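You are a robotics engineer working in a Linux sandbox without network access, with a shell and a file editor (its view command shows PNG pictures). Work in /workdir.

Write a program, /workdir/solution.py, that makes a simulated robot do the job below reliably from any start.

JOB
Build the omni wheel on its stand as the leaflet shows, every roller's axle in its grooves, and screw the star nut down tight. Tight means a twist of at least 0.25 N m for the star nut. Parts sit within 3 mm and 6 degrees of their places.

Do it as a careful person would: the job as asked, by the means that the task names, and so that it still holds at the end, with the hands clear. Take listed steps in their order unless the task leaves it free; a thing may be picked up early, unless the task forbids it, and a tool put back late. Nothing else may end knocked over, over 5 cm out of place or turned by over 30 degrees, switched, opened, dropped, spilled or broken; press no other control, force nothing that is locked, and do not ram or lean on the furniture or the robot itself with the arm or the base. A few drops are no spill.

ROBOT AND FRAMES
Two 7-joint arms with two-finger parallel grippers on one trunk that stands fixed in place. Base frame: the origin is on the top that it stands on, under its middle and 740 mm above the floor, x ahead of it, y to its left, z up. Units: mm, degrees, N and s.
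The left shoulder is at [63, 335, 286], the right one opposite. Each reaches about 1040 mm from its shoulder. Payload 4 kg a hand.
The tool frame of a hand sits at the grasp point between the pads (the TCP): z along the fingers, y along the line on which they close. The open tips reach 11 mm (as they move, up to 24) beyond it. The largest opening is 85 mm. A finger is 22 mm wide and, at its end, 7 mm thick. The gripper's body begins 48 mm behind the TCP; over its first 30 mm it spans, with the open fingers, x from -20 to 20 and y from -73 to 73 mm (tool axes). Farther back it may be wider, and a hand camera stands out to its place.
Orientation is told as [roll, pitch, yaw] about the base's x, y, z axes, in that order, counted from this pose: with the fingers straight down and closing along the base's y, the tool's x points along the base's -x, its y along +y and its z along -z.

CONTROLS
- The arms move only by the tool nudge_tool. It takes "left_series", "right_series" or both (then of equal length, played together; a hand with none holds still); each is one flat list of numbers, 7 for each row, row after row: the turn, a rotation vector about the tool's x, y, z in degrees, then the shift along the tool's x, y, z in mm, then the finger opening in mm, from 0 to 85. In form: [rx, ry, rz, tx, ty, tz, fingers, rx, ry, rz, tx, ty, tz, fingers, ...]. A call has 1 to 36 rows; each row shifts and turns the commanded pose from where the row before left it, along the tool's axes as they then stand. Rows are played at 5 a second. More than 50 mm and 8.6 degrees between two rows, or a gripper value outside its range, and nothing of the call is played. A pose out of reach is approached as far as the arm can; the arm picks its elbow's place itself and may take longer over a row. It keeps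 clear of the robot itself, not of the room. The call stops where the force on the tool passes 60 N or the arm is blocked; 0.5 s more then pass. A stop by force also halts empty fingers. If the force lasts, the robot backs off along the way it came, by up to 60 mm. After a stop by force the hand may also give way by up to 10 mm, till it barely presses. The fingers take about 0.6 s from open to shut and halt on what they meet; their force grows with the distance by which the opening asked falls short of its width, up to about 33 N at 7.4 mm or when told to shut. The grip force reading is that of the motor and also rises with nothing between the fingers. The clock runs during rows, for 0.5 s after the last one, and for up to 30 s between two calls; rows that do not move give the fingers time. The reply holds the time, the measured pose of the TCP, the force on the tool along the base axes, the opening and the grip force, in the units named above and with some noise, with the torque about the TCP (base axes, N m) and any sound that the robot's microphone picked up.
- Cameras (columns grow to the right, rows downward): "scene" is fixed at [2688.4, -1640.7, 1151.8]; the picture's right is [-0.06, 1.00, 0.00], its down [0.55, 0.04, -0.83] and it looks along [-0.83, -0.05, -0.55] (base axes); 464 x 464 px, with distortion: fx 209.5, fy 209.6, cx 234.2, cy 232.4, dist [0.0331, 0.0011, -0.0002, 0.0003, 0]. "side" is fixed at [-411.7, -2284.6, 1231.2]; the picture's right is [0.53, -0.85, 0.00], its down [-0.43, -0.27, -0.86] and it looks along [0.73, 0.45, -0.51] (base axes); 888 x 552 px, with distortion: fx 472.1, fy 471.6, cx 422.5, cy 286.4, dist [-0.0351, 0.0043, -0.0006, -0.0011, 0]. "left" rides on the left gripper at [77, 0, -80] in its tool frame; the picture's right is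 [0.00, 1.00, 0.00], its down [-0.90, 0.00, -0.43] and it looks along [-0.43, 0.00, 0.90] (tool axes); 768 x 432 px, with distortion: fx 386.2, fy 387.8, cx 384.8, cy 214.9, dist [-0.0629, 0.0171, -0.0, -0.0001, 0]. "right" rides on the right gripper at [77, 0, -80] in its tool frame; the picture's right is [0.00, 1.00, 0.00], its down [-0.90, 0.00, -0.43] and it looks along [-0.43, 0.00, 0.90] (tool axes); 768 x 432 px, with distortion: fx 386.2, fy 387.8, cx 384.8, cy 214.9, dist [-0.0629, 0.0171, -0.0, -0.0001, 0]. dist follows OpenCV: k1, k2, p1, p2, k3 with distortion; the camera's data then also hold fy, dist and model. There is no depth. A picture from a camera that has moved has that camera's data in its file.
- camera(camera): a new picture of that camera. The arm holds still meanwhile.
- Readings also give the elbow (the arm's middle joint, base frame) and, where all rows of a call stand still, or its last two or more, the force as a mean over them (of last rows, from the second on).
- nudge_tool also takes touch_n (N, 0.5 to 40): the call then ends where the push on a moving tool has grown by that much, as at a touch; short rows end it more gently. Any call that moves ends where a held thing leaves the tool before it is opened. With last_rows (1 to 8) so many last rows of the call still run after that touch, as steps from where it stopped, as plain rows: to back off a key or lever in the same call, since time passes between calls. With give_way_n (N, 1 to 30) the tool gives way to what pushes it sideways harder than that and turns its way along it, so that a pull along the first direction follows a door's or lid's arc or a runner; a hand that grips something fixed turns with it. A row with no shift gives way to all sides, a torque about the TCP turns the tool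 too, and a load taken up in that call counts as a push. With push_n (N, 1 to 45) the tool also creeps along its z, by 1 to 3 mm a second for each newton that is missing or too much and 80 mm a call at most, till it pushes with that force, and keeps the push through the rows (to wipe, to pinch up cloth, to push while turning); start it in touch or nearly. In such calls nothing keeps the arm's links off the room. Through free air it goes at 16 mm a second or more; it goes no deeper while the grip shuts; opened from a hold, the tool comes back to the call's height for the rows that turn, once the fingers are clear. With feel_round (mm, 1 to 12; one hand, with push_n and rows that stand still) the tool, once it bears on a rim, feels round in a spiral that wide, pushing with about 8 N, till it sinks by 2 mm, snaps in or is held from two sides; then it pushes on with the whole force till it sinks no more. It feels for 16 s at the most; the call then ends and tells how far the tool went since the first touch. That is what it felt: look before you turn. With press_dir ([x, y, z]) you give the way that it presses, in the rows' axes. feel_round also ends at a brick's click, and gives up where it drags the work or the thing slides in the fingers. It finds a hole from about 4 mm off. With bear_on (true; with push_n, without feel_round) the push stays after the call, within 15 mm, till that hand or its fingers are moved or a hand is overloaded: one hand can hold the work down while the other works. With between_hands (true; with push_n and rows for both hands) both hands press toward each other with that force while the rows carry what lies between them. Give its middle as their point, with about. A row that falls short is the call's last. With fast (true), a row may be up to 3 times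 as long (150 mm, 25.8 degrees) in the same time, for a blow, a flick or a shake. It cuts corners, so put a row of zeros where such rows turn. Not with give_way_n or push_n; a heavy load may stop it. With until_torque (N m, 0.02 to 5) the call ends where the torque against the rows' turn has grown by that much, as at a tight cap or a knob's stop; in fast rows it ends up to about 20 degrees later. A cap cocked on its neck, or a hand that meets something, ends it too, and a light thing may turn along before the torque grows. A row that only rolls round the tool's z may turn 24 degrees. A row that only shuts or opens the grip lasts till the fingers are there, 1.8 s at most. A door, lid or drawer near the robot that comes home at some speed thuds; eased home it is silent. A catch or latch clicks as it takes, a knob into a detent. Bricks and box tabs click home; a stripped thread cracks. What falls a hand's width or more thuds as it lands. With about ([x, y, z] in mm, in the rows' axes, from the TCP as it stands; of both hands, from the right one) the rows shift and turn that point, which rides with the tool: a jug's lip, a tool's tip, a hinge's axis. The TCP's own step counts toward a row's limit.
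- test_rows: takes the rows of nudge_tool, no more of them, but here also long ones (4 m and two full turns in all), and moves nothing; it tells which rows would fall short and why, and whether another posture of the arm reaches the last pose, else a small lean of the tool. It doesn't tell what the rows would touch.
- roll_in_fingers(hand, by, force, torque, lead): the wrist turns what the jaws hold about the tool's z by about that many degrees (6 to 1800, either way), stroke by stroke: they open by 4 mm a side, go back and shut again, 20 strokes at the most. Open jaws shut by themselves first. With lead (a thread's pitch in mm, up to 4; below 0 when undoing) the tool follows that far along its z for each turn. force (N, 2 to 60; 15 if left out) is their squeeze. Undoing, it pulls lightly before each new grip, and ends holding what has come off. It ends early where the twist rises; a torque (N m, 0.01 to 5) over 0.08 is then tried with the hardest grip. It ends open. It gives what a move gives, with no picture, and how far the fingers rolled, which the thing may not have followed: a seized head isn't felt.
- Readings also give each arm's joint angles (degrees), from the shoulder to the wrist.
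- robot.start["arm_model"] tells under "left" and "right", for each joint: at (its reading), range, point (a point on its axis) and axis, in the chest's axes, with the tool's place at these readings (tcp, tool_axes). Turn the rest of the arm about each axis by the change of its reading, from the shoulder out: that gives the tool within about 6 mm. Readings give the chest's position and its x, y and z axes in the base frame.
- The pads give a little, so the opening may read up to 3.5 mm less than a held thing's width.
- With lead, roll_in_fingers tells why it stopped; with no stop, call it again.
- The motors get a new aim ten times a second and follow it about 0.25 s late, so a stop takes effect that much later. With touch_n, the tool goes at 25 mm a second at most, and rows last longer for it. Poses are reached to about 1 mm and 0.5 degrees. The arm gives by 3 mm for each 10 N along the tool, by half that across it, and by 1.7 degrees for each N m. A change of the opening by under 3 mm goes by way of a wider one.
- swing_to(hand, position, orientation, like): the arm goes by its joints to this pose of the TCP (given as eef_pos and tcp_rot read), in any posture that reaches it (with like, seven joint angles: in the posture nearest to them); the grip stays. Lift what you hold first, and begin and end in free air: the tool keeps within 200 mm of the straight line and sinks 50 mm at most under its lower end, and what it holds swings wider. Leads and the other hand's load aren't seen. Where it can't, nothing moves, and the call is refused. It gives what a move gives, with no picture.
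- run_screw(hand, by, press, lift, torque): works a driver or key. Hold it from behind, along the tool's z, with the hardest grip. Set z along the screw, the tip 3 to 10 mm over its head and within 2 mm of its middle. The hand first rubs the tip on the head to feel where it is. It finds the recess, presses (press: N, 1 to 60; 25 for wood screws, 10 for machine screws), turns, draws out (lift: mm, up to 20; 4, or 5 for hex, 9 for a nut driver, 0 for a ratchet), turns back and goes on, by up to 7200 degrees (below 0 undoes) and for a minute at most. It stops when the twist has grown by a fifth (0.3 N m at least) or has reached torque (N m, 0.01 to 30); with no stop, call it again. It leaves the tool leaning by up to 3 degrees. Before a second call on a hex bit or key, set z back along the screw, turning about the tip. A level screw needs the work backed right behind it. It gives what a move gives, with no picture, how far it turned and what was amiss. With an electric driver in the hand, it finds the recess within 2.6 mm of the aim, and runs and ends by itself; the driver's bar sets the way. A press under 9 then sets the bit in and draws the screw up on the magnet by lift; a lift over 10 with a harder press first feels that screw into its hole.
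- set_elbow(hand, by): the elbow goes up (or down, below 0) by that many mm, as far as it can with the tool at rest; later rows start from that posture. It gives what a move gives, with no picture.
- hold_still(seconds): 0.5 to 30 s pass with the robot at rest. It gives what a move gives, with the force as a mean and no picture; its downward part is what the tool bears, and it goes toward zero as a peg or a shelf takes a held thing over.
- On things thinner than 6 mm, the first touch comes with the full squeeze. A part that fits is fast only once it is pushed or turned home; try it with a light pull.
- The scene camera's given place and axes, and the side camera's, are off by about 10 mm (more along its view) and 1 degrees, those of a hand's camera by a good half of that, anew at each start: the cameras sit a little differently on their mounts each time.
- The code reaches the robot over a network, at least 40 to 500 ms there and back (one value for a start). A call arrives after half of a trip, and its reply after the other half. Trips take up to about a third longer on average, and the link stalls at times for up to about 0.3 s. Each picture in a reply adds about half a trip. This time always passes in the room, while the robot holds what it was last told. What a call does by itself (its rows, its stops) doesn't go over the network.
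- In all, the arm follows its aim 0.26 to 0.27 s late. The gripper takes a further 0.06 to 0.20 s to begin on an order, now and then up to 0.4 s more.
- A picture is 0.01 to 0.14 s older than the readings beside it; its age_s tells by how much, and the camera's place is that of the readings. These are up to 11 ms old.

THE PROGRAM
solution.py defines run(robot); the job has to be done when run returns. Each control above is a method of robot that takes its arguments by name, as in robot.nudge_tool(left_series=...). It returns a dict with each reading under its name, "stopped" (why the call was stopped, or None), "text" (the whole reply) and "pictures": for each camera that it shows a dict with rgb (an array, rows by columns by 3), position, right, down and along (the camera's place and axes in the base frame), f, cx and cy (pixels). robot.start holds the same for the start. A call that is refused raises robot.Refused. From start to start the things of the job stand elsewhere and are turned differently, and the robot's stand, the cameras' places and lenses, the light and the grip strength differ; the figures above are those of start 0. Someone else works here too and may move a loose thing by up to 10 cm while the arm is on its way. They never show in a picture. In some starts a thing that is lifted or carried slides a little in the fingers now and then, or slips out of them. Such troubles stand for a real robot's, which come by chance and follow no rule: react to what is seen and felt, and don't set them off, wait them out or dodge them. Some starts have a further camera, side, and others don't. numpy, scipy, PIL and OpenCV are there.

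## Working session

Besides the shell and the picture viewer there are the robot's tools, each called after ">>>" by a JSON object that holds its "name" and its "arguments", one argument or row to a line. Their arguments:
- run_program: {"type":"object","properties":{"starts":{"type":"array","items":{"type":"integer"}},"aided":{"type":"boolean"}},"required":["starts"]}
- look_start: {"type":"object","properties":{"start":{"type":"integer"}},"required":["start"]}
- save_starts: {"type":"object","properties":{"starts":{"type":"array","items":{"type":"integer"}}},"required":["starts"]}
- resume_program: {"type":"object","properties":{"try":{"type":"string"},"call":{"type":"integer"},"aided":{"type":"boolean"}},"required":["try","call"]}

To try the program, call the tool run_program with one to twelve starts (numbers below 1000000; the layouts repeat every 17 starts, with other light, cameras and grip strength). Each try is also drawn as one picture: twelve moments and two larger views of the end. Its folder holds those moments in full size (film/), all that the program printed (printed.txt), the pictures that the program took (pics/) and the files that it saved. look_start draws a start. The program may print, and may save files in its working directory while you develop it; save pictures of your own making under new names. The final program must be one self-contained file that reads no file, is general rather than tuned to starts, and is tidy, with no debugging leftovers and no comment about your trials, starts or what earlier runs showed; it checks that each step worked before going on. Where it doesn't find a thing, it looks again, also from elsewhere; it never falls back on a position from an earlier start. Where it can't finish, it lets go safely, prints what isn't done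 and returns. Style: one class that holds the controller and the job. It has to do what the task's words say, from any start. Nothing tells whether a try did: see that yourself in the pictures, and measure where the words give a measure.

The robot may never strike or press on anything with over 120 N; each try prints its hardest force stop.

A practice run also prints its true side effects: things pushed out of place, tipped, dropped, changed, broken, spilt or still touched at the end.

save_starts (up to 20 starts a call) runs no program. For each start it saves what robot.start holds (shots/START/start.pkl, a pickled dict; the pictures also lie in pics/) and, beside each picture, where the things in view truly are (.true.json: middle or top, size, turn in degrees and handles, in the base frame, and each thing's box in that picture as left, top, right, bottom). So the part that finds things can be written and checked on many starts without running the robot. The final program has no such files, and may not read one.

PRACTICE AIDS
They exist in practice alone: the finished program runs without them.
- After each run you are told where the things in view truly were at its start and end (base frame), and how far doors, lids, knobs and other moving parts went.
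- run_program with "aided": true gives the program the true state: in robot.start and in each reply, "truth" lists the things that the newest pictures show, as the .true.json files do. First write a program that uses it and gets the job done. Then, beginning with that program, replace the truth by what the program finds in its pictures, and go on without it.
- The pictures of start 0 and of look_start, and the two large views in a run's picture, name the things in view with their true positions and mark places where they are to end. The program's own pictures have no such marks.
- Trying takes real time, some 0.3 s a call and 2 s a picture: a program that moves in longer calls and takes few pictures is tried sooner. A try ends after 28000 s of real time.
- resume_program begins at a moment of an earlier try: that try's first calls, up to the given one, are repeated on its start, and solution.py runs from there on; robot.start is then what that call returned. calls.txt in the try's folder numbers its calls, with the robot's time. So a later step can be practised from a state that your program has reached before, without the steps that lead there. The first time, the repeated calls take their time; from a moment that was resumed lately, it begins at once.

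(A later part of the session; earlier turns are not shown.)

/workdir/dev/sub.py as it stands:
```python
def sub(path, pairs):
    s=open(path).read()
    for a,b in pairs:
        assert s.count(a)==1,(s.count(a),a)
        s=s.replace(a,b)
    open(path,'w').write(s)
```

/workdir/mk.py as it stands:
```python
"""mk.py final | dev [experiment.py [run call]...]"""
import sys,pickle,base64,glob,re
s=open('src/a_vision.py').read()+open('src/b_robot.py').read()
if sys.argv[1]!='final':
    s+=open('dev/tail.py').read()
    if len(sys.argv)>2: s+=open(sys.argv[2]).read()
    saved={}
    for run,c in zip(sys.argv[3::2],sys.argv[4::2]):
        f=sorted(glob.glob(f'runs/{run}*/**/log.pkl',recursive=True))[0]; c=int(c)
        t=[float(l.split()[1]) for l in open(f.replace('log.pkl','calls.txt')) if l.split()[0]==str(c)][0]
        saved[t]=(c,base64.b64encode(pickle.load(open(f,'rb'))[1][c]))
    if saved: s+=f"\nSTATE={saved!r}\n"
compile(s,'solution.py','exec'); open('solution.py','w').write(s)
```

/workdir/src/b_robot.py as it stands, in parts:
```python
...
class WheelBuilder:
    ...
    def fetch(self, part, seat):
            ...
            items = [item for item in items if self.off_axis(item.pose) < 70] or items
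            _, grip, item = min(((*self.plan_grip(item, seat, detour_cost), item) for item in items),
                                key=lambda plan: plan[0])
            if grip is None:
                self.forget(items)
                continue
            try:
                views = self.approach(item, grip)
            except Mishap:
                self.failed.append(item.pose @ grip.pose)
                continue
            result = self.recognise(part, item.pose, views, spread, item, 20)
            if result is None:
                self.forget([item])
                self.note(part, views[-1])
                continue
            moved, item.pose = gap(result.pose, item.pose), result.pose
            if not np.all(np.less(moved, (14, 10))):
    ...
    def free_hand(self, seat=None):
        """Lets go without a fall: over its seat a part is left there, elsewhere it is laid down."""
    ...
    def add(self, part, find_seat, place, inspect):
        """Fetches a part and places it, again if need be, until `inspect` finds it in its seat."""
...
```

View /workdir/runs/037_start135/film.png

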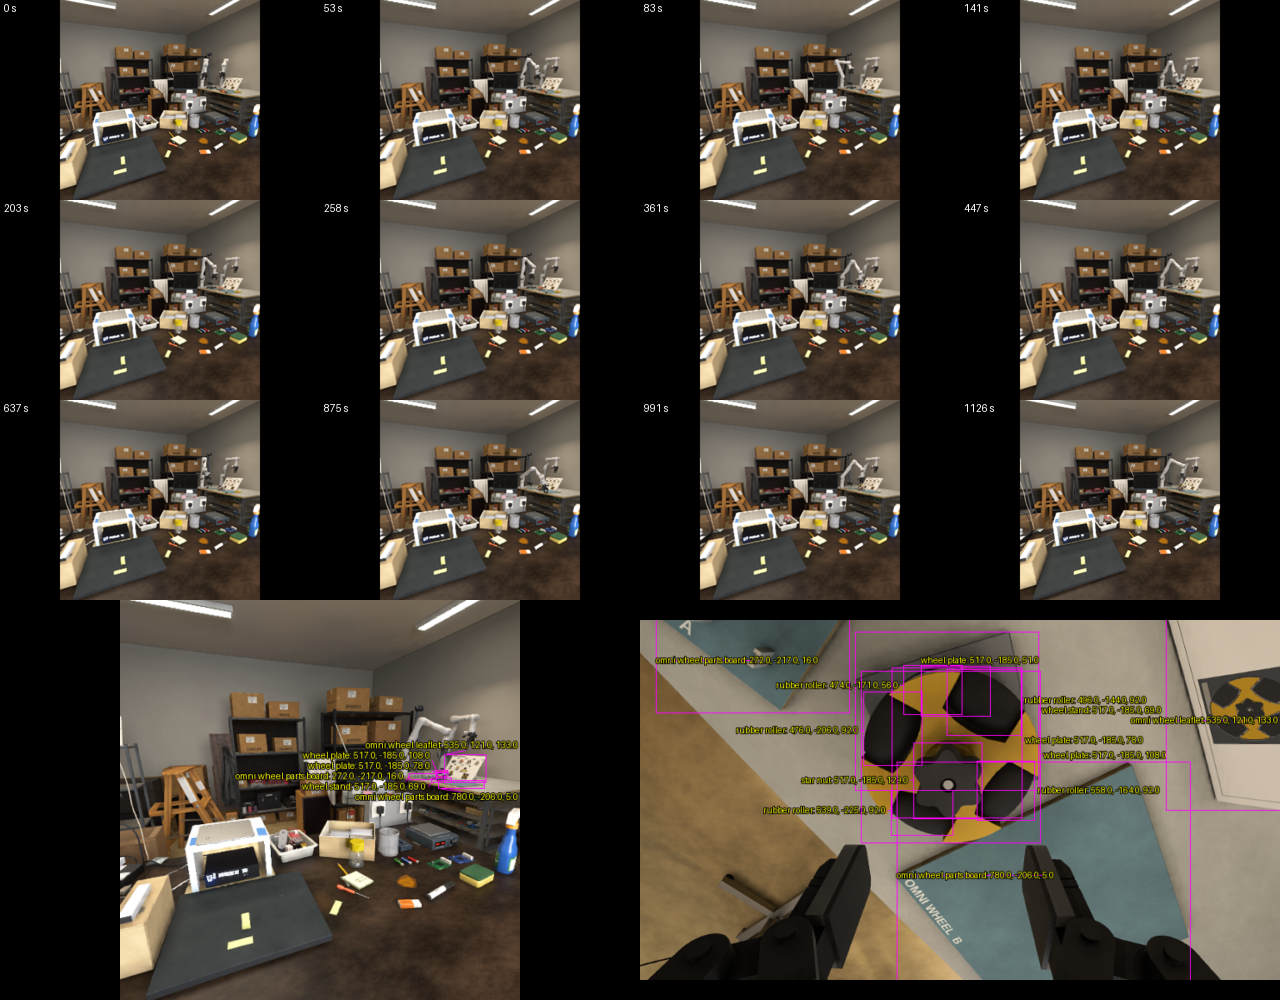

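```bash
cd /workdir && for s in 126 128; do awk '/grasp -> False/{f=1} f&&/fit (orange|yellow) plate/&&/s0.9/{print; n++; if(n>=2) exit}' runs/037_start$s/log.txt | cut -c1-120; done
python3 - <<'E'
import sys; sys.path.insert(0,'dev')
from sub import sub
sub('src/b_robot.py',[("""            except Mishap:
                self.free_hand(find_seat())""","""            except Mishap as mishap:
                print(f"Recovering: {mishap}.")
                self.free_hand(find_seat())""")])
E
python3 mk.py final && python3 - <<'E'
import ast,re,collections
s=open('solution.py').read(); t=ast.parse(s)
names=set()
for n in ast.walk(t):
    if isinstance(n,(ast.FunctionDef,ast.ClassDef)): names.add(n.name)
    if isinstance(n,ast.Name) and isinstance(n.ctx,ast.Store): names.add(n.id)
    if isinstance(n,ast.arg): names.add(n.arg)
    if isinstance(n,ast.alias): names.add(n.asname or n.name)
    if isinstance(n,ast.Attribute) and isinstance(n.ctx,ast.Store): names.add(n.attr)
loads={n.id for n in ast.walk(t) if isinstance(n,ast.Name) and isinstance(n.ctx,ast.Load)}|{n.attr for n in ast.walk(t) if isinstance(n,ast.Attribute) and isinstance(n.ctx,ast.Load)}
print('never read:',sorted(names-loads))
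for f in ast.walk(t):
    if isinstance(f,ast.FunctionDef):
        st={n.id for n in ast.walk(f) if isinstance(n,ast.Name) and isinstance(n.ctx,ast.Store)}|{a.arg for a in f.args.args}
        ld={n.id for n in ast.walk(f) if isinstance(n,ast.Name) and isinstance(n.ctx,ast.Load)}
        if st-ld-{'_','self'}: print(f.name,st-ld-{'_','self'})
print(len(s.split('\n')),max(map(len,s.split('\n'))))
E
grep -n "open(\|truth\|pickle\|print(\|#" solution.py | grep -v -- '-----' | cut -c1-150
```

```text
    fit orange plate [ 496.7 -235.     0.2] h6.3 t0.1 d[-0.8  3.2 -6.8][ 0.1  0.1 -1.5] s0.98
    fit orange plate [ 496.7 -235.    18.1] h6.3 t0.2 d[-0.8 -3.1  6.8][ 0.2 -0.   1.6] s0.94
    fit yellow plate [900.6  19.5   4.3] h66.2 t5.2 d[-0.2 -0.8 -2.7][-1.   5.1 -0.6] s0.97
    fit yellow plate [900.8  20.5  15.8] h66.2 t5.2 d[0.8 0.5 2.7][-1.  -5.1  0.6] s0.93
never read: ['_', '__init__', 'run']
1350 108
463:    colour = "neutral" if part is NUT else part.colour  # glare can make the nut as light as the bench
588:TWIST, PROOF_TWIST = 0.7, 0.35  # N m, to tighten and to test the nut; 0.25 counts as tight
1031:            if part is ROLLER and self.force()[2] < -1.8:  # too heavy: its cradle has come along
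1146:                print(f"Recovering: {mishap}.")
1182:            if above < 13:  # its pockets have met the ends of the rollers
1255:            self.set_fingers(41)  # the barrel's ends between the pads centre it in the pocket
1344:            print(f"Stopped because {trouble}. Not done: {', '.join(name for name, _ in steps)}.")
```

>>> {"name": "run_program", "arguments": {
  "starts": [136,137,138,139,140,141,142,143,144,145,146,147]
}}

```text
start 136: the program ran to its end; ended at 1091 s after 448 calls; force stops 0; side effects: none; picture: runs/038_start136/film.png
truly, at the start (base frame, mm): wheel stand middle [510.0, -138.0, 69.0], turned 0.0 degrees; rubber roller middle [204.0, -125.0, 29.0], turned -1.0 degrees; rubber roller middle [202.0, -185.0, 29.0], turned -1.0 degrees; rubber roller middle [201.0, -245.0, 29.0], turned -1.0 degrees; rubber roller middle [200.0, -305.0, 29.0], turned -1.0 degrees; rubber roller middle [306.0, -128.0, 29.0], turned -1.0 degrees; rubber roller middle [304.0, -188.0, 29.0], turned -1.0 degrees; rubber roller middle [303.0, -248.0, 29.0], turned -1.0 degrees; rubber roller middle [302.0, -308.0, 29.0], turned -1.0 degrees; wheel plate middle [667.0, -272.0, 19.0], turned -21.0 degrees; wheel plate middle [704.0, -122.0, 28.0], turned -8.0 degrees; wheel plate middle [888.0, -227.0, 22.0], turned -23.0 degrees; star nut middle [516.0, -298.0, 10.0], turned 107.0 degrees; omni wheel leaflet middle [452.0, 105.0, 133.0], turned 9.0 degrees; omni wheel parts board middle [253.0, -216.0, 16.0], turned -1.0 degrees; omni wheel parts board middle [776.0, -200.0, 5.0], turned -2.0 degrees
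truly, at the end (base frame, mm): wheel stand middle [510.0, -138.0, 69.0], turned 0.0 degrees; rubber roller middle [465.0, -138.0, 56.0], turned -90.0 degrees; rubber roller middle [544.0, -106.0, 92.0], turned 135.0 degrees; rubber roller middle [478.0, -170.0, 92.0], turned -45.0 degrees; rubber roller middle [542.0, -171.0, 92.0], turned 45.0 degrees; rubber roller middle [511.0, -92.0, 56.0], turned 180.0 degrees; rubber roller middle [556.0, -139.0, 56.0], turned 89.0 degrees; rubber roller middle [509.0, -183.0, 56.0], turned 0.0 degrees; rubber roller middle [478.0, -105.0, 92.0], turned -135.0 degrees; wheel plate middle [510.0, -138.0, 51.0], turned 0.0 degrees; wheel plate middle [510.0, -138.0, 78.0], turned 180.0 degrees; wheel plate middle [510.0, -138.0, 108.0], turned -91.0 degrees; star nut middle [510.0, -138.0, 129.0], turned 72.0 degrees; omni wheel leaflet middle [452.0, 105.0, 133.0], turned 9.0 degrees; omni wheel parts board middle [253.0, -216.0, 16.0], turned -1.0 degrees; omni wheel parts board middle [776.0, -200.0, 5.0], turned -2.0 degrees
truly, parts that move: brown mailer left inner wall turns from 90 (shut) to 0 (open) degrees: 0 at the start, 0 to 0 on the way, 0 at the end
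Recovering: the white plate does not sit right in the fingers.

start 137: the program ran to its end; ended at 924 s after 401 calls; force stops 0; side effects: none; picture: runs/038_start137/film.png
truly, at the start (base frame, mm): wheel stand middle [513.0, -94.0, 69.0], turned -164.0 degrees; rubber roller middle [210.0, -123.0, 29.0], turned -4.0 degrees; rubber roller middle [206.0, -183.0, 29.0], turned -4.0 degrees; rubber roller middle [202.0, -243.0, 29.0], turned -4.0 degrees; rubber roller middle [199.0, -303.0, 29.0], turned -4.0 degrees; rubber roller middle [312.0, -129.0, 29.0], turned -4.0 degrees; rubber roller middle [308.0, -189.0, 29.0], turned -4.0 degrees; rubber roller middle [304.0, -249.0, 29.0], turned -4.0 degrees; rubber roller middle [301.0, -309.0, 29.0], turned -4.0 degrees; wheel plate middle [492.0, -312.0, 9.0], turned 25.0 degrees; wheel plate middle [679.0, -307.0, 28.0], turned -39.0 degrees; wheel plate middle [891.0, -242.0, 22.0], turned -115.0 degrees; star nut middle [702.0, -29.0, 14.0], turned -91.0 degrees; omni wheel leaflet middle [436.0, 124.0, 133.0], turned 5.0 degrees; omni wheel parts board middle [255.0, -215.0, 16.0], turned -4.0 degrees
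truly, at the end (base frame, mm): wheel stand middle [513.0, -94.0, 69.0], turned -164.0 degrees; rubber roller middle [526.0, -137.0, 56.0], turned 17.0 degrees; rubber roller middle [472.0, -71.0, 92.0], turned -118.0 degrees; rubber roller middle [492.0, -134.0, 92.0], turned -28.0 degrees; rubber roller middle [553.0, -115.0, 92.0], turned 62.0 degrees; rubber roller middle [470.0, -108.0, 56.0], turned -73.0 degrees; rubber roller middle [500.0, -50.0, 56.0], turned -163.0 degrees; rubber roller middle [557.0, -80.0, 56.0], turned 107.0 degrees; rubber roller middle [535.0, -52.0, 92.0], turned 152.0 degrees; wheel plate middle [513.0, -94.0, 51.0], turned 17.0 degrees; wheel plate middle [513.0, -93.0, 78.0], turned 17.0 degrees; wheel plate middle [513.0, -93.0, 108.0], turned -73.0 degrees; star nut middle [513.0, -94.0, 129.0], turned -88.0 degrees; omni wheel leaflet middle [436.0, 124.0, 133.0], turned 5.0 degrees; omni wheel parts board middle [770.0, -188.0, 5.0], turned 0.0 degrees; omni wheel parts board middle [257.0, -216.0, 16.0], turned -4.0 degrees

start 138: the program ran to its end; ended at 1011 s after 407 calls; force stops 0; side effects: none; picture: runs/038_start138/film.png
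truly, at the start (base frame, mm): wheel stand middle [523.0, -105.0, 69.0], turned 3.0 degrees; rubber roller middle [193.0, -118.0, 29.0], turned 2.0 degrees; rubber roller middle [195.0, -178.0, 29.0], turned 2.0 degrees; rubber roller middle [198.0, -238.0, 29.0], turned 2.0 degrees; rubber roller middle [200.0, -298.0, 29.0], turned 2.0 degrees; rubber roller middle [295.0, -114.0, 29.0], turned 2.0 degrees; rubber roller middle [297.0, -174.0, 29.0], turned 2.0 degrees; rubber roller middle [300.0, -234.0, 29.0], turned 2.0 degrees; rubber roller middle [302.0, -294.0, 29.0], turned 2.0 degrees; wheel plate middle [490.0, -274.0, 9.0], turned -146.0 degrees; wheel plate middle [689.0, -136.0, 28.0], turned -8.0 degrees; wheel plate middle [865.0, -330.0, 22.0], turned -85.0 degrees; star nut middle [643.0, -324.0, 20.0], turned 48.0 degrees; omni wheel leaflet middle [526.0, 132.0, 133.0], turned -14.0 degrees; omni wheel parts board middle [247.0, -205.0, 16.0], turned 2.0 degrees
truly, at the end (base frame, mm): wheel stand middle [523.0, -106.0, 69.0], turned 3.0 degrees; rubber roller middle [525.0, -152.0, 56.0], turned 2.0 degrees; rubber roller middle [488.0, -75.0, 92.0], turned -133.0 degrees; rubber roller middle [491.0, -140.0, 92.0], turned -43.0 degrees; rubber roller middle [556.0, -138.0, 92.0], turned 47.0 degrees; rubber roller middle [477.0, -108.0, 56.0], turned -88.0 degrees; rubber roller middle [520.0, -59.0, 56.0], turned -178.0 degrees; rubber roller middle [568.0, -105.0, 56.0], turned 92.0 degrees; rubber roller middle [554.0, -72.0, 92.0], turned 137.0 degrees; wheel plate middle [523.0, -106.0, 51.0], turned -178.0 degrees; wheel plate middle [523.0, -106.0, 78.0], turned 2.0 degrees; wheel plate middle [522.0, -106.0, 108.0], turned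 -87.0 degrees; star nut middle [523.0, -106.0, 129.0], turned 22.0 degrees; omni wheel leaflet middle [526.0, 132.0, 133.0], turned -14.0 degrees; omni wheel parts board middle [762.0, -213.0, 5.0], turned -2.0 degrees; omni wheel parts board middle [244.0, -205.0, 16.0], turned 2.0 degrees
truly, parts that move: brown mailer left inner wall turns from 90 (shut) to 0 (open) degrees: 0 at the start, 0 to 0 on the way, 0 at the end

start 139: the program ran to its end; ended at 1063 s after 475 calls; force stops 0; side effects: none; picture: runs/038_start139/film.png
truly, at the start (base frame, mm): wheel stand middle [493.0, -291.0, 69.0], turned -161.0 degrees; rubber roller middle [203.0, -127.0, 29.0], turned 5.0 degrees; rubber roller middle [208.0, -187.0, 29.0], turned 5.0 degrees; rubber roller middle [213.0, -246.0, 29.0], turned 5.0 degrees; rubber roller middle [218.0, -306.0, 29.0], turned 5.0 degrees; rubber roller middle [304.0, -118.0, 29.0], turned 5.0 degrees; rubber roller middle [310.0, -178.0, 29.0], turned 5.0 degrees; rubber roller middle [315.0, -237.0, 29.0], turned 5.0 degrees; rubber roller middle [320.0, -297.0, 29.0], turned 5.0 degrees; wheel plate middle [681.0, -292.0, 19.0], turned -169.0 degrees; wheel plate middle [648.0, -116.0, 28.0], turned 174.0 degrees; wheel plate middle [820.0, -101.0, 22.0], turned 102.0 degrees; star nut middle [900.0, -251.0, 20.0], turned 125.0 degrees; omni wheel leaflet middle [462.0, 89.0, 133.0], turned 4.0 degrees; omni wheel parts board middle [776.0, -212.0, 5.0], turned 6.0 degrees; omni wheel parts board middle [261.0, -211.0, 16.0], turned 5.0 degrees
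truly, at the end (base frame, mm): wheel stand middle [493.0, -291.0, 69.0], turned -162.0 degrees; rubber roller middle [450.0, -306.0, 56.0], turned -71.0 degrees; rubber roller middle [514.0, -249.0, 92.0], turned 153.0 degrees; rubber roller middle [453.0, -270.0, 92.0], turned -116.0 degrees; rubber roller middle [473.0, -331.0, 92.0], turned -26.0 degrees; rubber roller middle [534.0, -310.0, 92.0], turned 64.0 degrees; rubber roller middle [536.0, -275.0, 56.0], turned 109.0 degrees; rubber roller middle [478.0, -247.0, 56.0], turned -161.0 degrees; rubber roller middle [509.0, -334.0, 56.0], turned 19.0 degrees; wheel plate middle [493.0, -290.0, 51.0], turned -161.0 degrees; wheel plate middle [493.0, -290.0, 78.0], turned -161.0 degrees; wheel plate middle [493.0, -290.0, 108.0], turned 109.0 degrees; star nut middle [493.0, -291.0, 129.0], turned 40.0 degrees; omni wheel parts board middle [263.0, -212.0, 16.0], turned 5.0 degrees; omni wheel leaflet middle [462.0, 89.0, 133.0], turned 4.0 degrees; omni wheel parts board middle [776.0, -212.0, 5.0], turned 6.0 degrees
truly, parts that move: brown mailer left lid wing turns from 90 (shut) to 0 (open) degrees: 0 at the start, 0 to 0 on the way, 0 at the end
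Recovering: the roller slipped.

start 140: the program ran to its end; ended at 993 s after 414 calls; force stops 0; side effects: none; picture: runs/038_start140/film.png
truly, at the start (base frame, mm): wheel stand middle [491.0, -139.0, 69.0], turned 0.0 degrees; rubber roller middle [208.0, -93.0, 29.0], turned -1.0 degrees; rubber roller middle [207.0, -153.0, 29.0], turned -1.0 degrees; rubber roller middle [205.0, -213.0, 29.0], turned -1.0 degrees; rubber roller middle [310.0, -96.0, 29.0], turned -1.0 degrees; rubber roller middle [309.0, -156.0, 29.0], turned -1.0 degrees; rubber roller middle [307.0, -216.0, 29.0], turned -1.0 degrees; rubber roller middle [306.0, -276.0, 29.0], turned -1.0 degrees; wheel plate middle [677.0, -313.0, 19.0], turned 101.0 degrees; wheel plate middle [739.0, -121.0, 28.0], turned -56.0 degrees; wheel plate middle [954.0, -123.0, 22.0], turned -165.0 degrees; star nut middle [973.0, -276.0, 12.0], turned 125.0 degrees; omni wheel leaflet middle [420.0, 119.0, 133.0], turned -10.0 degrees; omni wheel parts board middle [257.0, -184.0, 16.0], turned -1.0 degrees
truly, at the end (base frame, mm): wheel stand middle [491.0, -139.0, 69.0], turned 0.0 degrees; rubber roller middle [460.0, -107.0, 92.0], turned -135.0 degrees; rubber roller middle [459.0, -173.0, 92.0], turned -45.0 degrees; rubber roller middle [524.0, -172.0, 92.0], turned 45.0 degrees; rubber roller middle [525.0, -107.0, 92.0], turned 135.0 degrees; rubber roller middle [445.0, -140.0, 56.0], turned 90.0 degrees; rubber roller middle [492.0, -185.0, 56.0], turned 0.0 degrees; rubber roller middle [492.0, -94.0, 56.0], turned -180.0 degrees; rubber roller middle [537.0, -140.0, 56.0], turned 90.0 degrees; wheel plate middle [491.0, -140.0, 51.0], turned 90.0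 degrees; wheel plate middle [492.0, -140.0, 78.0], turned -90.0 degrees; wheel plate middle [491.0, -140.0, 108.0], turned 180.0 degrees; star nut middle [491.0, -139.0, 129.0], turned 167.0 degrees; omni wheel leaflet middle [420.0, 119.0, 133.0], turned -10.0 degrees; omni wheel parts board middle [257.0, -184.0, 16.0], turned -2.0 degrees; omni wheel parts board middle [814.0, -178.0, 5.0], turned -1.0 degrees

start 141: the program ran to its end; ended at 999 s after 453 calls; force stops 0; side effects: none; picture: runs/038_start141/film.png
truly, at the start (base frame, mm): wheel stand middle [511.0, -254.0, 69.0], turned 163.0 degrees; rubber roller middle [188.0, -127.0, 29.0], turned 9.0 degrees; rubber roller middle [198.0, -186.0, 29.0], turned 9.0 degrees; rubber roller middle [207.0, -245.0, 29.0], turned 9.0 degrees; rubber roller middle [217.0, -304.0, 29.0], turned 9.0 degrees; rubber roller middle [289.0, -110.0, 29.0], turned 9.0 degrees; rubber roller middle [298.0, -169.0, 29.0], turned 9.0 degrees; rubber roller middle [308.0, -229.0, 29.0], turned 9.0 degrees; rubber roller middle [318.0, -288.0, 29.0], turned 9.0 degrees; wheel plate middle [689.0, -333.0, 19.0], turned 91.0 degrees; wheel plate middle [705.0, -124.0, 28.0], turned -5.0 degrees; wheel plate middle [883.0, -155.0, 22.0], turned 82.0 degrees; star nut middle [816.0, -20.0, 10.0], turned 50.0 degrees; omni wheel leaflet middle [518.0, 85.0, 133.0], turned 2.0 degrees; omni wheel parts board middle [253.0, -207.0, 16.0], turned 9.0 degrees
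truly, at the end (base frame, mm): wheel stand middle [511.0, -254.0, 69.0], turned 163.0 degrees; rubber roller middle [554.0, -269.0, 56.0], turned 73.0 degrees; rubber roller middle [470.0, -277.0, 92.0], turned -62.0 degrees; rubber roller middle [532.0, -295.0, 92.0], turned 28.0 degrees; rubber roller middle [552.0, -233.0, 92.0], turned 118.0 degrees; rubber roller middle [498.0, -298.0, 56.0], turned -17.0 degrees; rubber roller middle [525.0, -211.0, 56.0], turned 163.0 degrees; rubber roller middle [467.0, -241.0, 56.0], turned -108.0 degrees; rubber roller middle [489.0, -214.0, 92.0], turned -152.0 degrees; wheel plate middle [511.0, -255.0, 51.0], turned 73.0 degrees; wheel plate middle [511.0, -255.0, 78.0], turned -17.0 degrees; wheel plate middle [510.0, -255.0, 108.0], turned -17.0 degrees; star nut middle [511.0, -254.0, 129.0], turned 32.0 degrees; omni wheel parts board middle [252.0, -207.0, 16.0], turned 9.0 degrees; omni wheel leaflet middle [518.0, 85.0, 133.0], turned 2.0 degrees; omni wheel parts board middle [781.0, -197.0, 5.0], turned 1.0 degrees
truly, parts that move: brown mailer left lid wing turns from 90 (shut) to 0 (open) degrees: 0 at the start, 0 to 0 on the way, 0 at the end; brown mailer left front ear turns from 90 (shut) to 0 (open) degrees: -0 at the start, -0 to -0 on the way, -0 at the end

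start 142: the program ran to its end; ended at 970 s after 397 calls; force stops 0; side effects: none; picture: runs/038_start142/film.png
truly, at the start (base frame, mm): wheel stand middle [498.0, -121.0, 69.0], turned 164.0 degrees; rubber roller middle [185.0, -101.0, 29.0], turned 7.0 degrees; rubber roller middle [192.0, -160.0, 29.0], turned 7.0 degrees; rubber roller middle [199.0, -220.0, 29.0], turned 7.0 degrees; rubber roller middle [206.0, -280.0, 29.0], turned 7.0 degrees; rubber roller middle [286.0, -89.0, 29.0], turned 7.0 degrees; rubber roller middle [293.0, -149.0, 29.0], turned 7.0 degrees; rubber roller middle [300.0, -208.0, 29.0], turned 7.0 degrees; rubber roller middle [307.0, -268.0, 29.0], turned 7.0 degrees; wheel plate middle [749.0, -325.0, 19.0], turned -114.0 degrees; wheel plate middle [719.0, -117.0, 28.0], turned -10.0 degrees; wheel plate middle [882.0, -62.0, 22.0], turned 78.0 degrees; star nut middle [539.0, -251.0, 10.0], turned 176.0 degrees; omni wheel leaflet middle [530.0, 153.0, 133.0], turned 18.0 degrees; omni wheel parts board middle [789.0, -196.0, 5.0], turned -4.0 degrees
truly, at the end (base frame, mm): wheel stand middle [499.0, -121.0, 69.0], turned 164.0 degrees; rubber roller middle [459.0, -143.0, 92.0], turned -61.0 degrees; rubber roller middle [477.0, -80.0, 92.0], turned -151.0 degrees; rubber roller middle [521.0, -161.0, 92.0], turned 29.0 degrees; rubber roller middle [539.0, -100.0, 92.0], turned 118.0 degrees; rubber roller middle [543.0, -135.0, 56.0], turned -106.0 degrees; rubber roller middle [455.0, -108.0, 56.0], turned -106.0 degrees; rubber roller middle [511.0, -77.0, 56.0], turned 164.0 degrees; rubber roller middle [486.0, -165.0, 56.0], turned -16.0 degrees; wheel plate middle [499.0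, -121.0, 51.0], turned -106.0 degrees; wheel plate middle [499.0, -121.0, 78.0], turned -16.0 degrees; wheel plate middle [499.0, -121.0, 108.0], turned 164.0 degrees; star nut middle [499.0, -121.0, 129.0], turned 151.0 degrees; omni wheel leaflet middle [530.0, 153.0, 133.0], turned 18.0 degrees; omni wheel parts board middle [246.0, -184.0, 16.0], turned 7.0 degrees; omni wheel parts board middle [789.0, -196.0, 5.0], turned -4.0 degrees
truly, parts that move: brown mailer left inner wall turns from 90 (shut) to 0 (open) degrees: 0 at the start, 0 to 0 on the way, 0 at the end

start 143: the program ran to its end; ended at 959 s after 433 calls; force stops 0; side effects: none; picture: runs/038_start143/film.png
truly, at the start (base frame, mm): wheel stand middle [491.0, -84.0, 69.0], turned 176.0 degrees; rubber roller middle [230.0, -128.0, 29.0], turned -7.0 degrees; rubber roller middle [223.0, -188.0, 29.0], turned -7.0 degrees; rubber roller middle [215.0, -247.0, 29.0], turned -7.0 degrees; rubber roller middle [207.0, -307.0, 29.0], turned -7.0 degrees; rubber roller middle [331.0, -141.0, 29.0], turned -7.0 degrees; rubber roller middle [324.0, -201.0, 29.0], turned -7.0 degrees; rubber roller middle [316.0, -260.0, 29.0], turned -7.0 degrees; rubber roller middle [309.0, -320.0, 29.0], turned -7.0 degrees; wheel plate middle [505.0, -312.0, 9.0], turned -83.0 degrees; wheel plate middle [749.0, -89.0, 28.0], turned 17.0 degrees; wheel plate middle [704.0, -280.0, 22.0], turned 148.0 degrees; star nut middle [883.0, -288.0, 20.0], turned 36.0 degrees; omni wheel leaflet middle [470.0, 149.0, 133.0], turned 9.0 degrees; omni wheel parts board middle [269.0, -223.0, 16.0], turned -7.0 degrees; omni wheel parts board middle [780.0, -185.0, 5.0], turned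 -5.0 degrees
truly, at the end (base frame, mm): wheel stand middle [491.0, -84.0, 69.0], turned 176.0 degrees; rubber roller middle [456.0, -113.0, 92.0], turned -50.0 degrees; rubber roller middle [461.0, -48.0, 92.0], turned -140.0 degrees; rubber roller middle [520.0, -119.0, 92.0], turned 40.0 degrees; rubber roller middle [526.0, -54.0, 92.0], turned 130.0 degrees; rubber roller middle [488.0, -130.0, 56.0], turned 175.0 degrees; rubber roller middle [445.0, -80.0, 56.0], turned -95.0 degrees; rubber roller middle [495.0, -38.0, 56.0], turned 175.0 degrees; rubber roller middle [537.0, -88.0, 56.0], turned 85.0 degrees; wheel plate middle [491.0, -84.0, 51.0], turned 175.0 degrees; wheel plate middle [491.0, -84.0, 78.0], turned -5.0 degrees; wheel plate middle [491.0, -84.0, 108.0], turned 175.0 degrees; star nut middle [491.0, -84.0, 129.0], turned 39.0 degrees; omni wheel leaflet middle [470.0, 149.0, 133.0], turned 9.0 degrees; omni wheel parts board middle [272.0, -224.0, 16.0], turned -7.0 degrees; omni wheel parts board middle [780.0, -185.0, 5.0], turned -5.0 degrees
truly, parts that move: brown mailer left inner wall turns from 90 (shut) to 0 (open) degrees: 0 at the start, 0 to 0 on the way, 0 at the end

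start 144: the program ran to its end; ended at 907 s after 412 calls; force stops 0; side effects: none; picture: runs/038_start144/film.png
truly, at the start (base frame, mm): wheel stand middle [499.0, -92.0, 69.0], turned 98.0 degrees; rubber roller middle [211.0, -135.0, 29.0], turned 1.0 degrees; rubber roller middle [212.0, -195.0, 29.0], turned 1.0 degrees; rubber roller middle [213.0, -255.0, 29.0], turned 1.0 degrees; rubber roller middle [214.0, -315.0, 29.0], turned 1.0 degrees; rubber roller middle [313.0, -133.0, 29.0], turned 1.0 degrees; rubber roller middle [314.0, -193.0, 29.0], turned 1.0 degrees; rubber roller middle [315.0, -253.0, 29.0], turned 1.0 degrees; rubber roller middle [316.0, -313.0, 29.0], turned 1.0 degrees; wheel plate middle [610.0, -296.0, 17.0], turned -85.0 degrees; wheel plate middle [745.0, -89.0, 28.0], turned 142.0 degrees; wheel plate middle [922.0, -85.0, 22.0], turned -79.0 degrees; star nut middle [751.0, -310.0, 20.0], turned -48.0 degrees; omni wheel leaflet middle [473.0, 137.0, 133.0], turned 3.0 degrees; omni wheel parts board middle [775.0, -177.0, 5.0], turned -2.0 degrees
truly, at the end (base frame, mm): wheel stand middle [499.0, -92.0, 69.0], turned 98.0 degrees; rubber roller middle [493.0, -46.0, 56.0], turned -173.0 degrees; rubber roller middle [462.0, -63.0, 92.0], turned -128.0 degrees; rubber roller middle [471.0, -128.0, 92.0], turned -38.0 degrees; rubber roller middle [535.0, -121.0, 92.0], turned 52.0 degrees; rubber roller middle [505.0, -137.0, 56.0], turned 7.0 degrees; rubber roller middle [545.0, -86.0, 56.0], turned 97.0 degrees; rubber roller middle [454.0, -98.0, 56.0], turned -83.0 degrees; rubber roller middle [528.0, -55.0, 92.0], turned 142.0 degrees; wheel plate middle [499.0, -92.0, 51.0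], turned -83.0 degrees; wheel plate middle [499.0, -92.0, 78.0], turned -173.0 degrees; wheel plate middle [499.0, -92.0, 108.0], turned 7.0 degrees; star nut middle [499.0, -92.0, 129.0], turned -91.0 degrees; omni wheel leaflet middle [473.0, 137.0, 133.0], turned 3.0 degrees; omni wheel parts board middle [260.0, -223.0, 16.0], turned 1.0 degrees; omni wheel parts board middle [775.0, -177.0, 5.0], turned -2.0 degrees
truly, parts that move: brown mailer left lid wing turns from 90 (shut) to 0 (open) degrees: 0 at the start, 0 to 0 on the way, 0 at the end

start 145: the program ran to its end; ended at 927 s after 418 calls; force stops 0; side effects: none; picture: runs/038_start145/film.png
truly, at the start (base frame, mm): wheel stand middle [515.0, -91.0, 69.0], turned -73.0 degrees; rubber roller middle [196.0, -93.0, 29.0], turned 2.0 degrees; rubber roller middle [197.0, -153.0, 29.0], turned 2.0 degrees; rubber roller middle [199.0, -213.0, 29.0], turned 2.0 degrees; rubber roller middle [200.0, -273.0, 29.0], turned 2.0 degrees; rubber roller middle [298.0, -90.0, 29.0], turned 2.0 degrees; rubber roller middle [299.0, -150.0, 29.0], turned 2.0 degrees; rubber roller middle [301.0, -210.0, 29.0], turned 2.0 degrees; rubber roller middle [302.0, -270.0, 29.0], turned 2.0 degrees; wheel plate middle [711.0, -311.0, 19.0], turned 42.0 degrees; wheel plate middle [713.0, -131.0, 28.0], turned 4.0 degrees; wheel plate middle [855.0, -31.0, 22.0], turned -10.0 degrees; star nut middle [966.0, -211.0, 11.0], turned 35.0 degrees; omni wheel leaflet middle [554.0, 151.0, 133.0], turned 1.0 degrees; omni wheel parts board middle [249.0, -181.0, 16.0], turned 2.0 degrees
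truly, at the end (base frame, mm): wheel stand middle [515.0, -91.0, 69.0], turned -73.0 degrees; rubber roller middle [475.0, -70.0, 92.0], turned -118.0 degrees; rubber roller middle [538.0, -51.0, 92.0], turned 151.0 degrees; rubber roller middle [493.0, -133.0, 92.0], turned -29.0 degrees; rubber roller middle [555.0, -114.0, 92.0], turned 61.0 degrees; rubber roller middle [529.0, -135.0, 56.0], turned -163.0 degrees; rubber roller middle [472.0, -105.0, 56.0], turned -73.0 degrees; rubber roller middle [559.0, -78.0, 56.0], turned 107.0 degrees; rubber roller middle [503.0, -48.0, 56.0], turned -163.0 degrees; wheel plate middle [515.0, -91.0, 51.0], turned 107.0 degrees; wheel plate middle [515.0, -92.0, 78.0], turned 16.0 degrees; wheel plate middle [515.0, -92.0, 108.0], turned -74.0 degrees; star nut middle [515.0, -91.0, 129.0], turned 90.0 degrees; omni wheel leaflet middle [554.0, 151.0, 133.0], turned 1.0 degrees; omni wheel parts board middle [250.0, -181.0, 16.0], turned 2.0 degrees; omni wheel parts board middle [799.0, -192.0, 5.0], turned 10.0 degrees

start 146: the program ran to its end; ended at 886 s after 418 calls; force stops 0; side effects: none; picture: runs/038_start146/film.png
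truly, at the start (base frame, mm): wheel stand middle [508.0, -276.0, 69.0], turned 147.0 degrees; rubber roller middle [225.0, -109.0, 29.0], turned -11.0 degrees; rubber roller middle [214.0, -168.0, 29.0], turned -11.0 degrees; rubber roller middle [203.0, -227.0, 29.0], turned -11.0 degrees; rubber roller middle [191.0, -286.0, 29.0], turned -11.0 degrees; rubber roller middle [325.0, -129.0, 29.0], turned -11.0 degrees; rubber roller middle [314.0, -188.0, 29.0], turned -11.0 degrees; rubber roller middle [303.0, -247.0, 29.0], turned -11.0 degrees; rubber roller middle [291.0, -306.0, 29.0], turned -11.0 degrees; wheel plate middle [701.0, -240.0, 19.0], turned 7.0 degrees; wheel plate middle [693.0, -90.0, 28.0], turned -3.0 degrees; wheel plate middle [922.0, -120.0, 21.0], turned 138.0 degrees; star nut middle [834.0, -296.0, 20.0], turned 41.0 degrees; omni wheel leaflet middle [526.0, 148.0, 133.0], turned 3.0 degrees; omni wheel parts board middle [772.0, -161.0, 5.0], turned 3.0 degrees
truly, at the end (base frame, mm): wheel stand middle [508.0, -276.0, 69.0], turned 147.0 degrees; rubber roller middle [498.0, -232.0, 92.0], turned -168.0 degrees; rubber roller middle [462.0, -285.0, 92.0], turned -78.0 degrees; rubber roller middle [516.0, -321.0, 92.0], turned 12.0 degrees; rubber roller middle [552.0, -268.0, 92.0], turned 102.0 degrees; rubber roller middle [483.0, -314.0, 56.0], turned 147.0 degrees; rubber roller middle [534.0, -238.0, 56.0], turned 147.0 degrees; rubber roller middle [470.0, -251.0, 56.0], turned -123.0 degrees; rubber roller middle [547.0, -302.0, 56.0], turned 57.0 degrees; wheel plate middle [508.0, -276.0, 51.0], turned 57.0 degrees; wheel plate middle [507.0, -276.0, 78.0], turned -33.0 degrees; wheel plate middle [508.0, -276.0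, 108.0], turned 57.0 degrees; star nut middle [508.0, -276.0, 129.0], turned 17.0 degrees; omni wheel leaflet middle [526.0, 148.0, 133.0], turned 3.0 degrees; omni wheel parts board middle [258.0, -207.0, 16.0], turned -11.0 degrees; omni wheel parts board middle [772.0, -161.0, 5.0], turned 3.0 degrees
truly, parts that move: brown mailer left inner wall turns from 90 (shut) to 0 (open) degrees: 0 at the start, 0 to 0 on the way, 0 at the end; brown mailer left lid wing turns from 90 (shut) to 0 (open) degrees: 0 at the start, 0 to 0 on the way, 0 at the end; brown mailer left front ear turns from 90 (shut) to 0 (open) degrees: -0 at the start, -0 to -0 on the way, -0 at the end

start 147: the program ran to its end; ended at 975 s after 440 calls; force stops 0; side effects: none; picture: runs/038_start147/film.png
truly, at the start (base frame, mm): wheel stand middle [502.0, -115.0, 69.0], turned 138.0 degrees; rubber roller middle [215.0, -125.0, 29.0], turned -9.0 degrees; rubber roller middle [205.0, -184.0, 29.0], turned -9.0 degrees; rubber roller middle [196.0, -244.0, 29.0], turned -9.0 degrees; rubber roller middle [186.0, -303.0, 29.0], turned -9.0 degrees; rubber roller middle [316.0, -141.0, 29.0], turned -9.0 degrees; rubber roller middle [306.0, -201.0, 29.0], turned -9.0 degrees; rubber roller middle [296.0, -260.0, 29.0], turned -9.0 degrees; rubber roller middle [287.0, -319.0, 29.0], turned -9.0 degrees; wheel plate middle [737.0, -296.0, 19.0], turned -112.0 degrees; wheel plate middle [704.0, -94.0, 28.0], turned -4.0 degrees; wheel plate middle [873.0, -43.0, 22.0], turned 132.0 degrees; star nut middle [576.0, -257.0, 10.0], turned -69.0 degrees; omni wheel leaflet middle [475.0, 140.0, 133.0], turned -10.0 degrees; omni wheel parts board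 middle [782.0, -167.0, 5.0], turned 2.0 degrees
truly, at the end (base frame, mm): wheel stand middle [502.0, -115.0, 69.0], turned 138.0 degrees; rubber roller middle [537.0, -146.0, 56.0], turned 48.0 degrees; rubber roller middle [499.0, -68.0, 92.0], turned -177.0 degrees; rubber roller middle [505.0, -160.0, 92.0], turned 4.0 degrees; rubber roller middle [548.0, -112.0, 92.0], turned 93.0 degrees; rubber roller middle [468.0, -86.0, 56.0], turned -131.0 degrees; rubber roller middle [532.0, -81.0, 56.0], turned 139.0 degrees; rubber roller middle [472.0, -150.0, 56.0], turned -41.0 degrees; rubber roller middle [456.0, -118.0, 92.0], turned -87.0 degrees; wheel plate middle [502.0, -115.0, 51.0], turned -41.0 degrees; wheel plate middle [502.0, -115.0, 78.0], turned 48.0 degrees; wheel plate middle [502.0, -115.0, 108.0], turned 48.0 degrees; star nut middle [502.0, -115.0, 129.0], turned -118.0 degrees; omni wheel leaflet middle [475.0, 140.0, 133.0], turned -10.0 degrees; omni wheel parts board middle [252.0, -222.0, 16.0], turned -9.0 degrees; omni wheel parts board middle [782.0, -167.0, 5.0], turned 2.0 degrees
truly, parts that move: brown mailer left inner wall turns from 90 (shut) to 0 (open) degrees: 0 at the start, 0 to 0 on the way, 0 at the end
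Recovering: the white plate does not sit right in the fingers.
```

```bash
cd /workdir && cp solution.py dev/solution_final_038.py && for d in runs/038_*; do echo "$d cam $(grep -c camera $d/calls.txt) roll $(grep -c roll_in $d/calls.txt) swing $(grep -c swing $d/calls.txt) nudge $(grep -c nudge $d/calls.txt)"; done; for s in 141 142; do awk '{printf "%s", substr($4,1,1)}' runs/038_start$s/calls.txt | sed 's/c/c /g' | fold -w 220; echo; done; head -3 runs/038_start141/calls.txt
python3 - <<'E'
import cv2,glob,numpy as np
ims=[]
for f in sorted(glob.glob('runs/038_*/film.png')):
    im=cv2.resize(cv2.imread(f)[620:980,640:1280],None,fx=.6,fy=.6,interpolation=cv2.INTER_AREA); cv2.putText(im,f.split('start')[1][:3],(4,205),0,.7,(0,255,0),2); ims.append(im)
cv2.imwrite('view/a.png',np.vstack([np.hstack(ims[i:i+4]) for i in (0,4,8)]))
E
```

```text
runs/038_start136 cam 76 roll 3 swing 52 nudge 317
runs/038_start137 cam 67 roll 3 swing 43 nudge 288
runs/038_start138 cam 66 roll 3 swing 43 nudge 295
runs/038_start139 cam 83 roll 3 swing 58 nudge 331
runs/038_start140 cam 68 roll 3 swing 44 nudge 299
runs/038_start141 cam 72 roll 3 swing 46 nudge 332
runs/038_start142 cam 68 roll 3 swing 45 nudge 281
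runs/038_start143 cam 71 roll 3 swing 46 nudge 313
runs/038_start144 cam 66 roll 3 swing 43 nudge 300
runs/038_start145 cam 66 roll 3 swing 43 nudge 306
runs/038_start146 cam 68 roll 3 swing 44 nudge 303
runs/038_start147 cam 75 roll 3 swing 52 nudge 310
nssnc snc snc snc nsnc nsnc nsnc nsnc snc snc snc nnnnnnnc nsnc nnnnnnnnnnnnnnnnnnnc nsnc nsnc nsnc nsnc nsnc nsnc nsnc nc nnnnnnnc nsnc nnnnnnnnnsnc nc nnnnnnc nsnc nnnnnnnnnnnsnc nc nnnnnnc nsnc nnnnnnnnnnnnnsnc nc nnn
nnnc nsnc nnnnnnnnnsnc nnnnnnc nsnc nnnnnnnnnnnnnnnc nsnc nc nnnnnnc nsnc nnnnnnnnnnsnc nc nsnc nc nnnnnnnc nsnc nnnnnnnnnnnsnc nc nnnnnnc nsnc nnnnnnnnnnnsnc nc nnnnnnc nsnc nnnnnnnnnnnnnnnsnc nnnnnnnc nsnc nnnnnnnnnnnn
c nsnc nc nnnnnnsnc nc nsnc nc nnnnnnnc nsnc nnnnc nsnnnnnnnnrnrnnnnnrnnc snnnnnnnnnn
nssnc snc snc snc nsnc nsnc nsnc nsnc snc snc snc nnnnnc nsnc nnnnnnnnnnnc nsnc nsnc nsnc nsnc nsnc nsnc nsnc nc nnnnnnc nsnc nnnnnnnnnsnc nc nnnnnnc nsnc nnnnnnnnnsnc nc nnnnnnc nsnc nnnnnnnnnsnc nc nnnnnnc nsnc nnnnnnn
nnnnnsnc nnnnsnc nsnc nnnnnnnc nsnc nnnnnnnnc nsnc nc nnnnnnc nsnc nnnnnnnnnsnc nc nnnnnnnc nsnc nnnnnnnnnnnsnc nc nnnnnnc nsnc nnnnnnnnnsnc nc nnnnnnc nsnc nnnnnnnnnsnc nnnnnnc nsnc nnnnnnnnnc nsnc nc nnnnnnc nsnc nnnnn
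c snnnnnnnrrrnnc snnnnnnn
1 1.1 s nudge_tool
2 3.8 s swing_to
3 10.5 s swing_to
```

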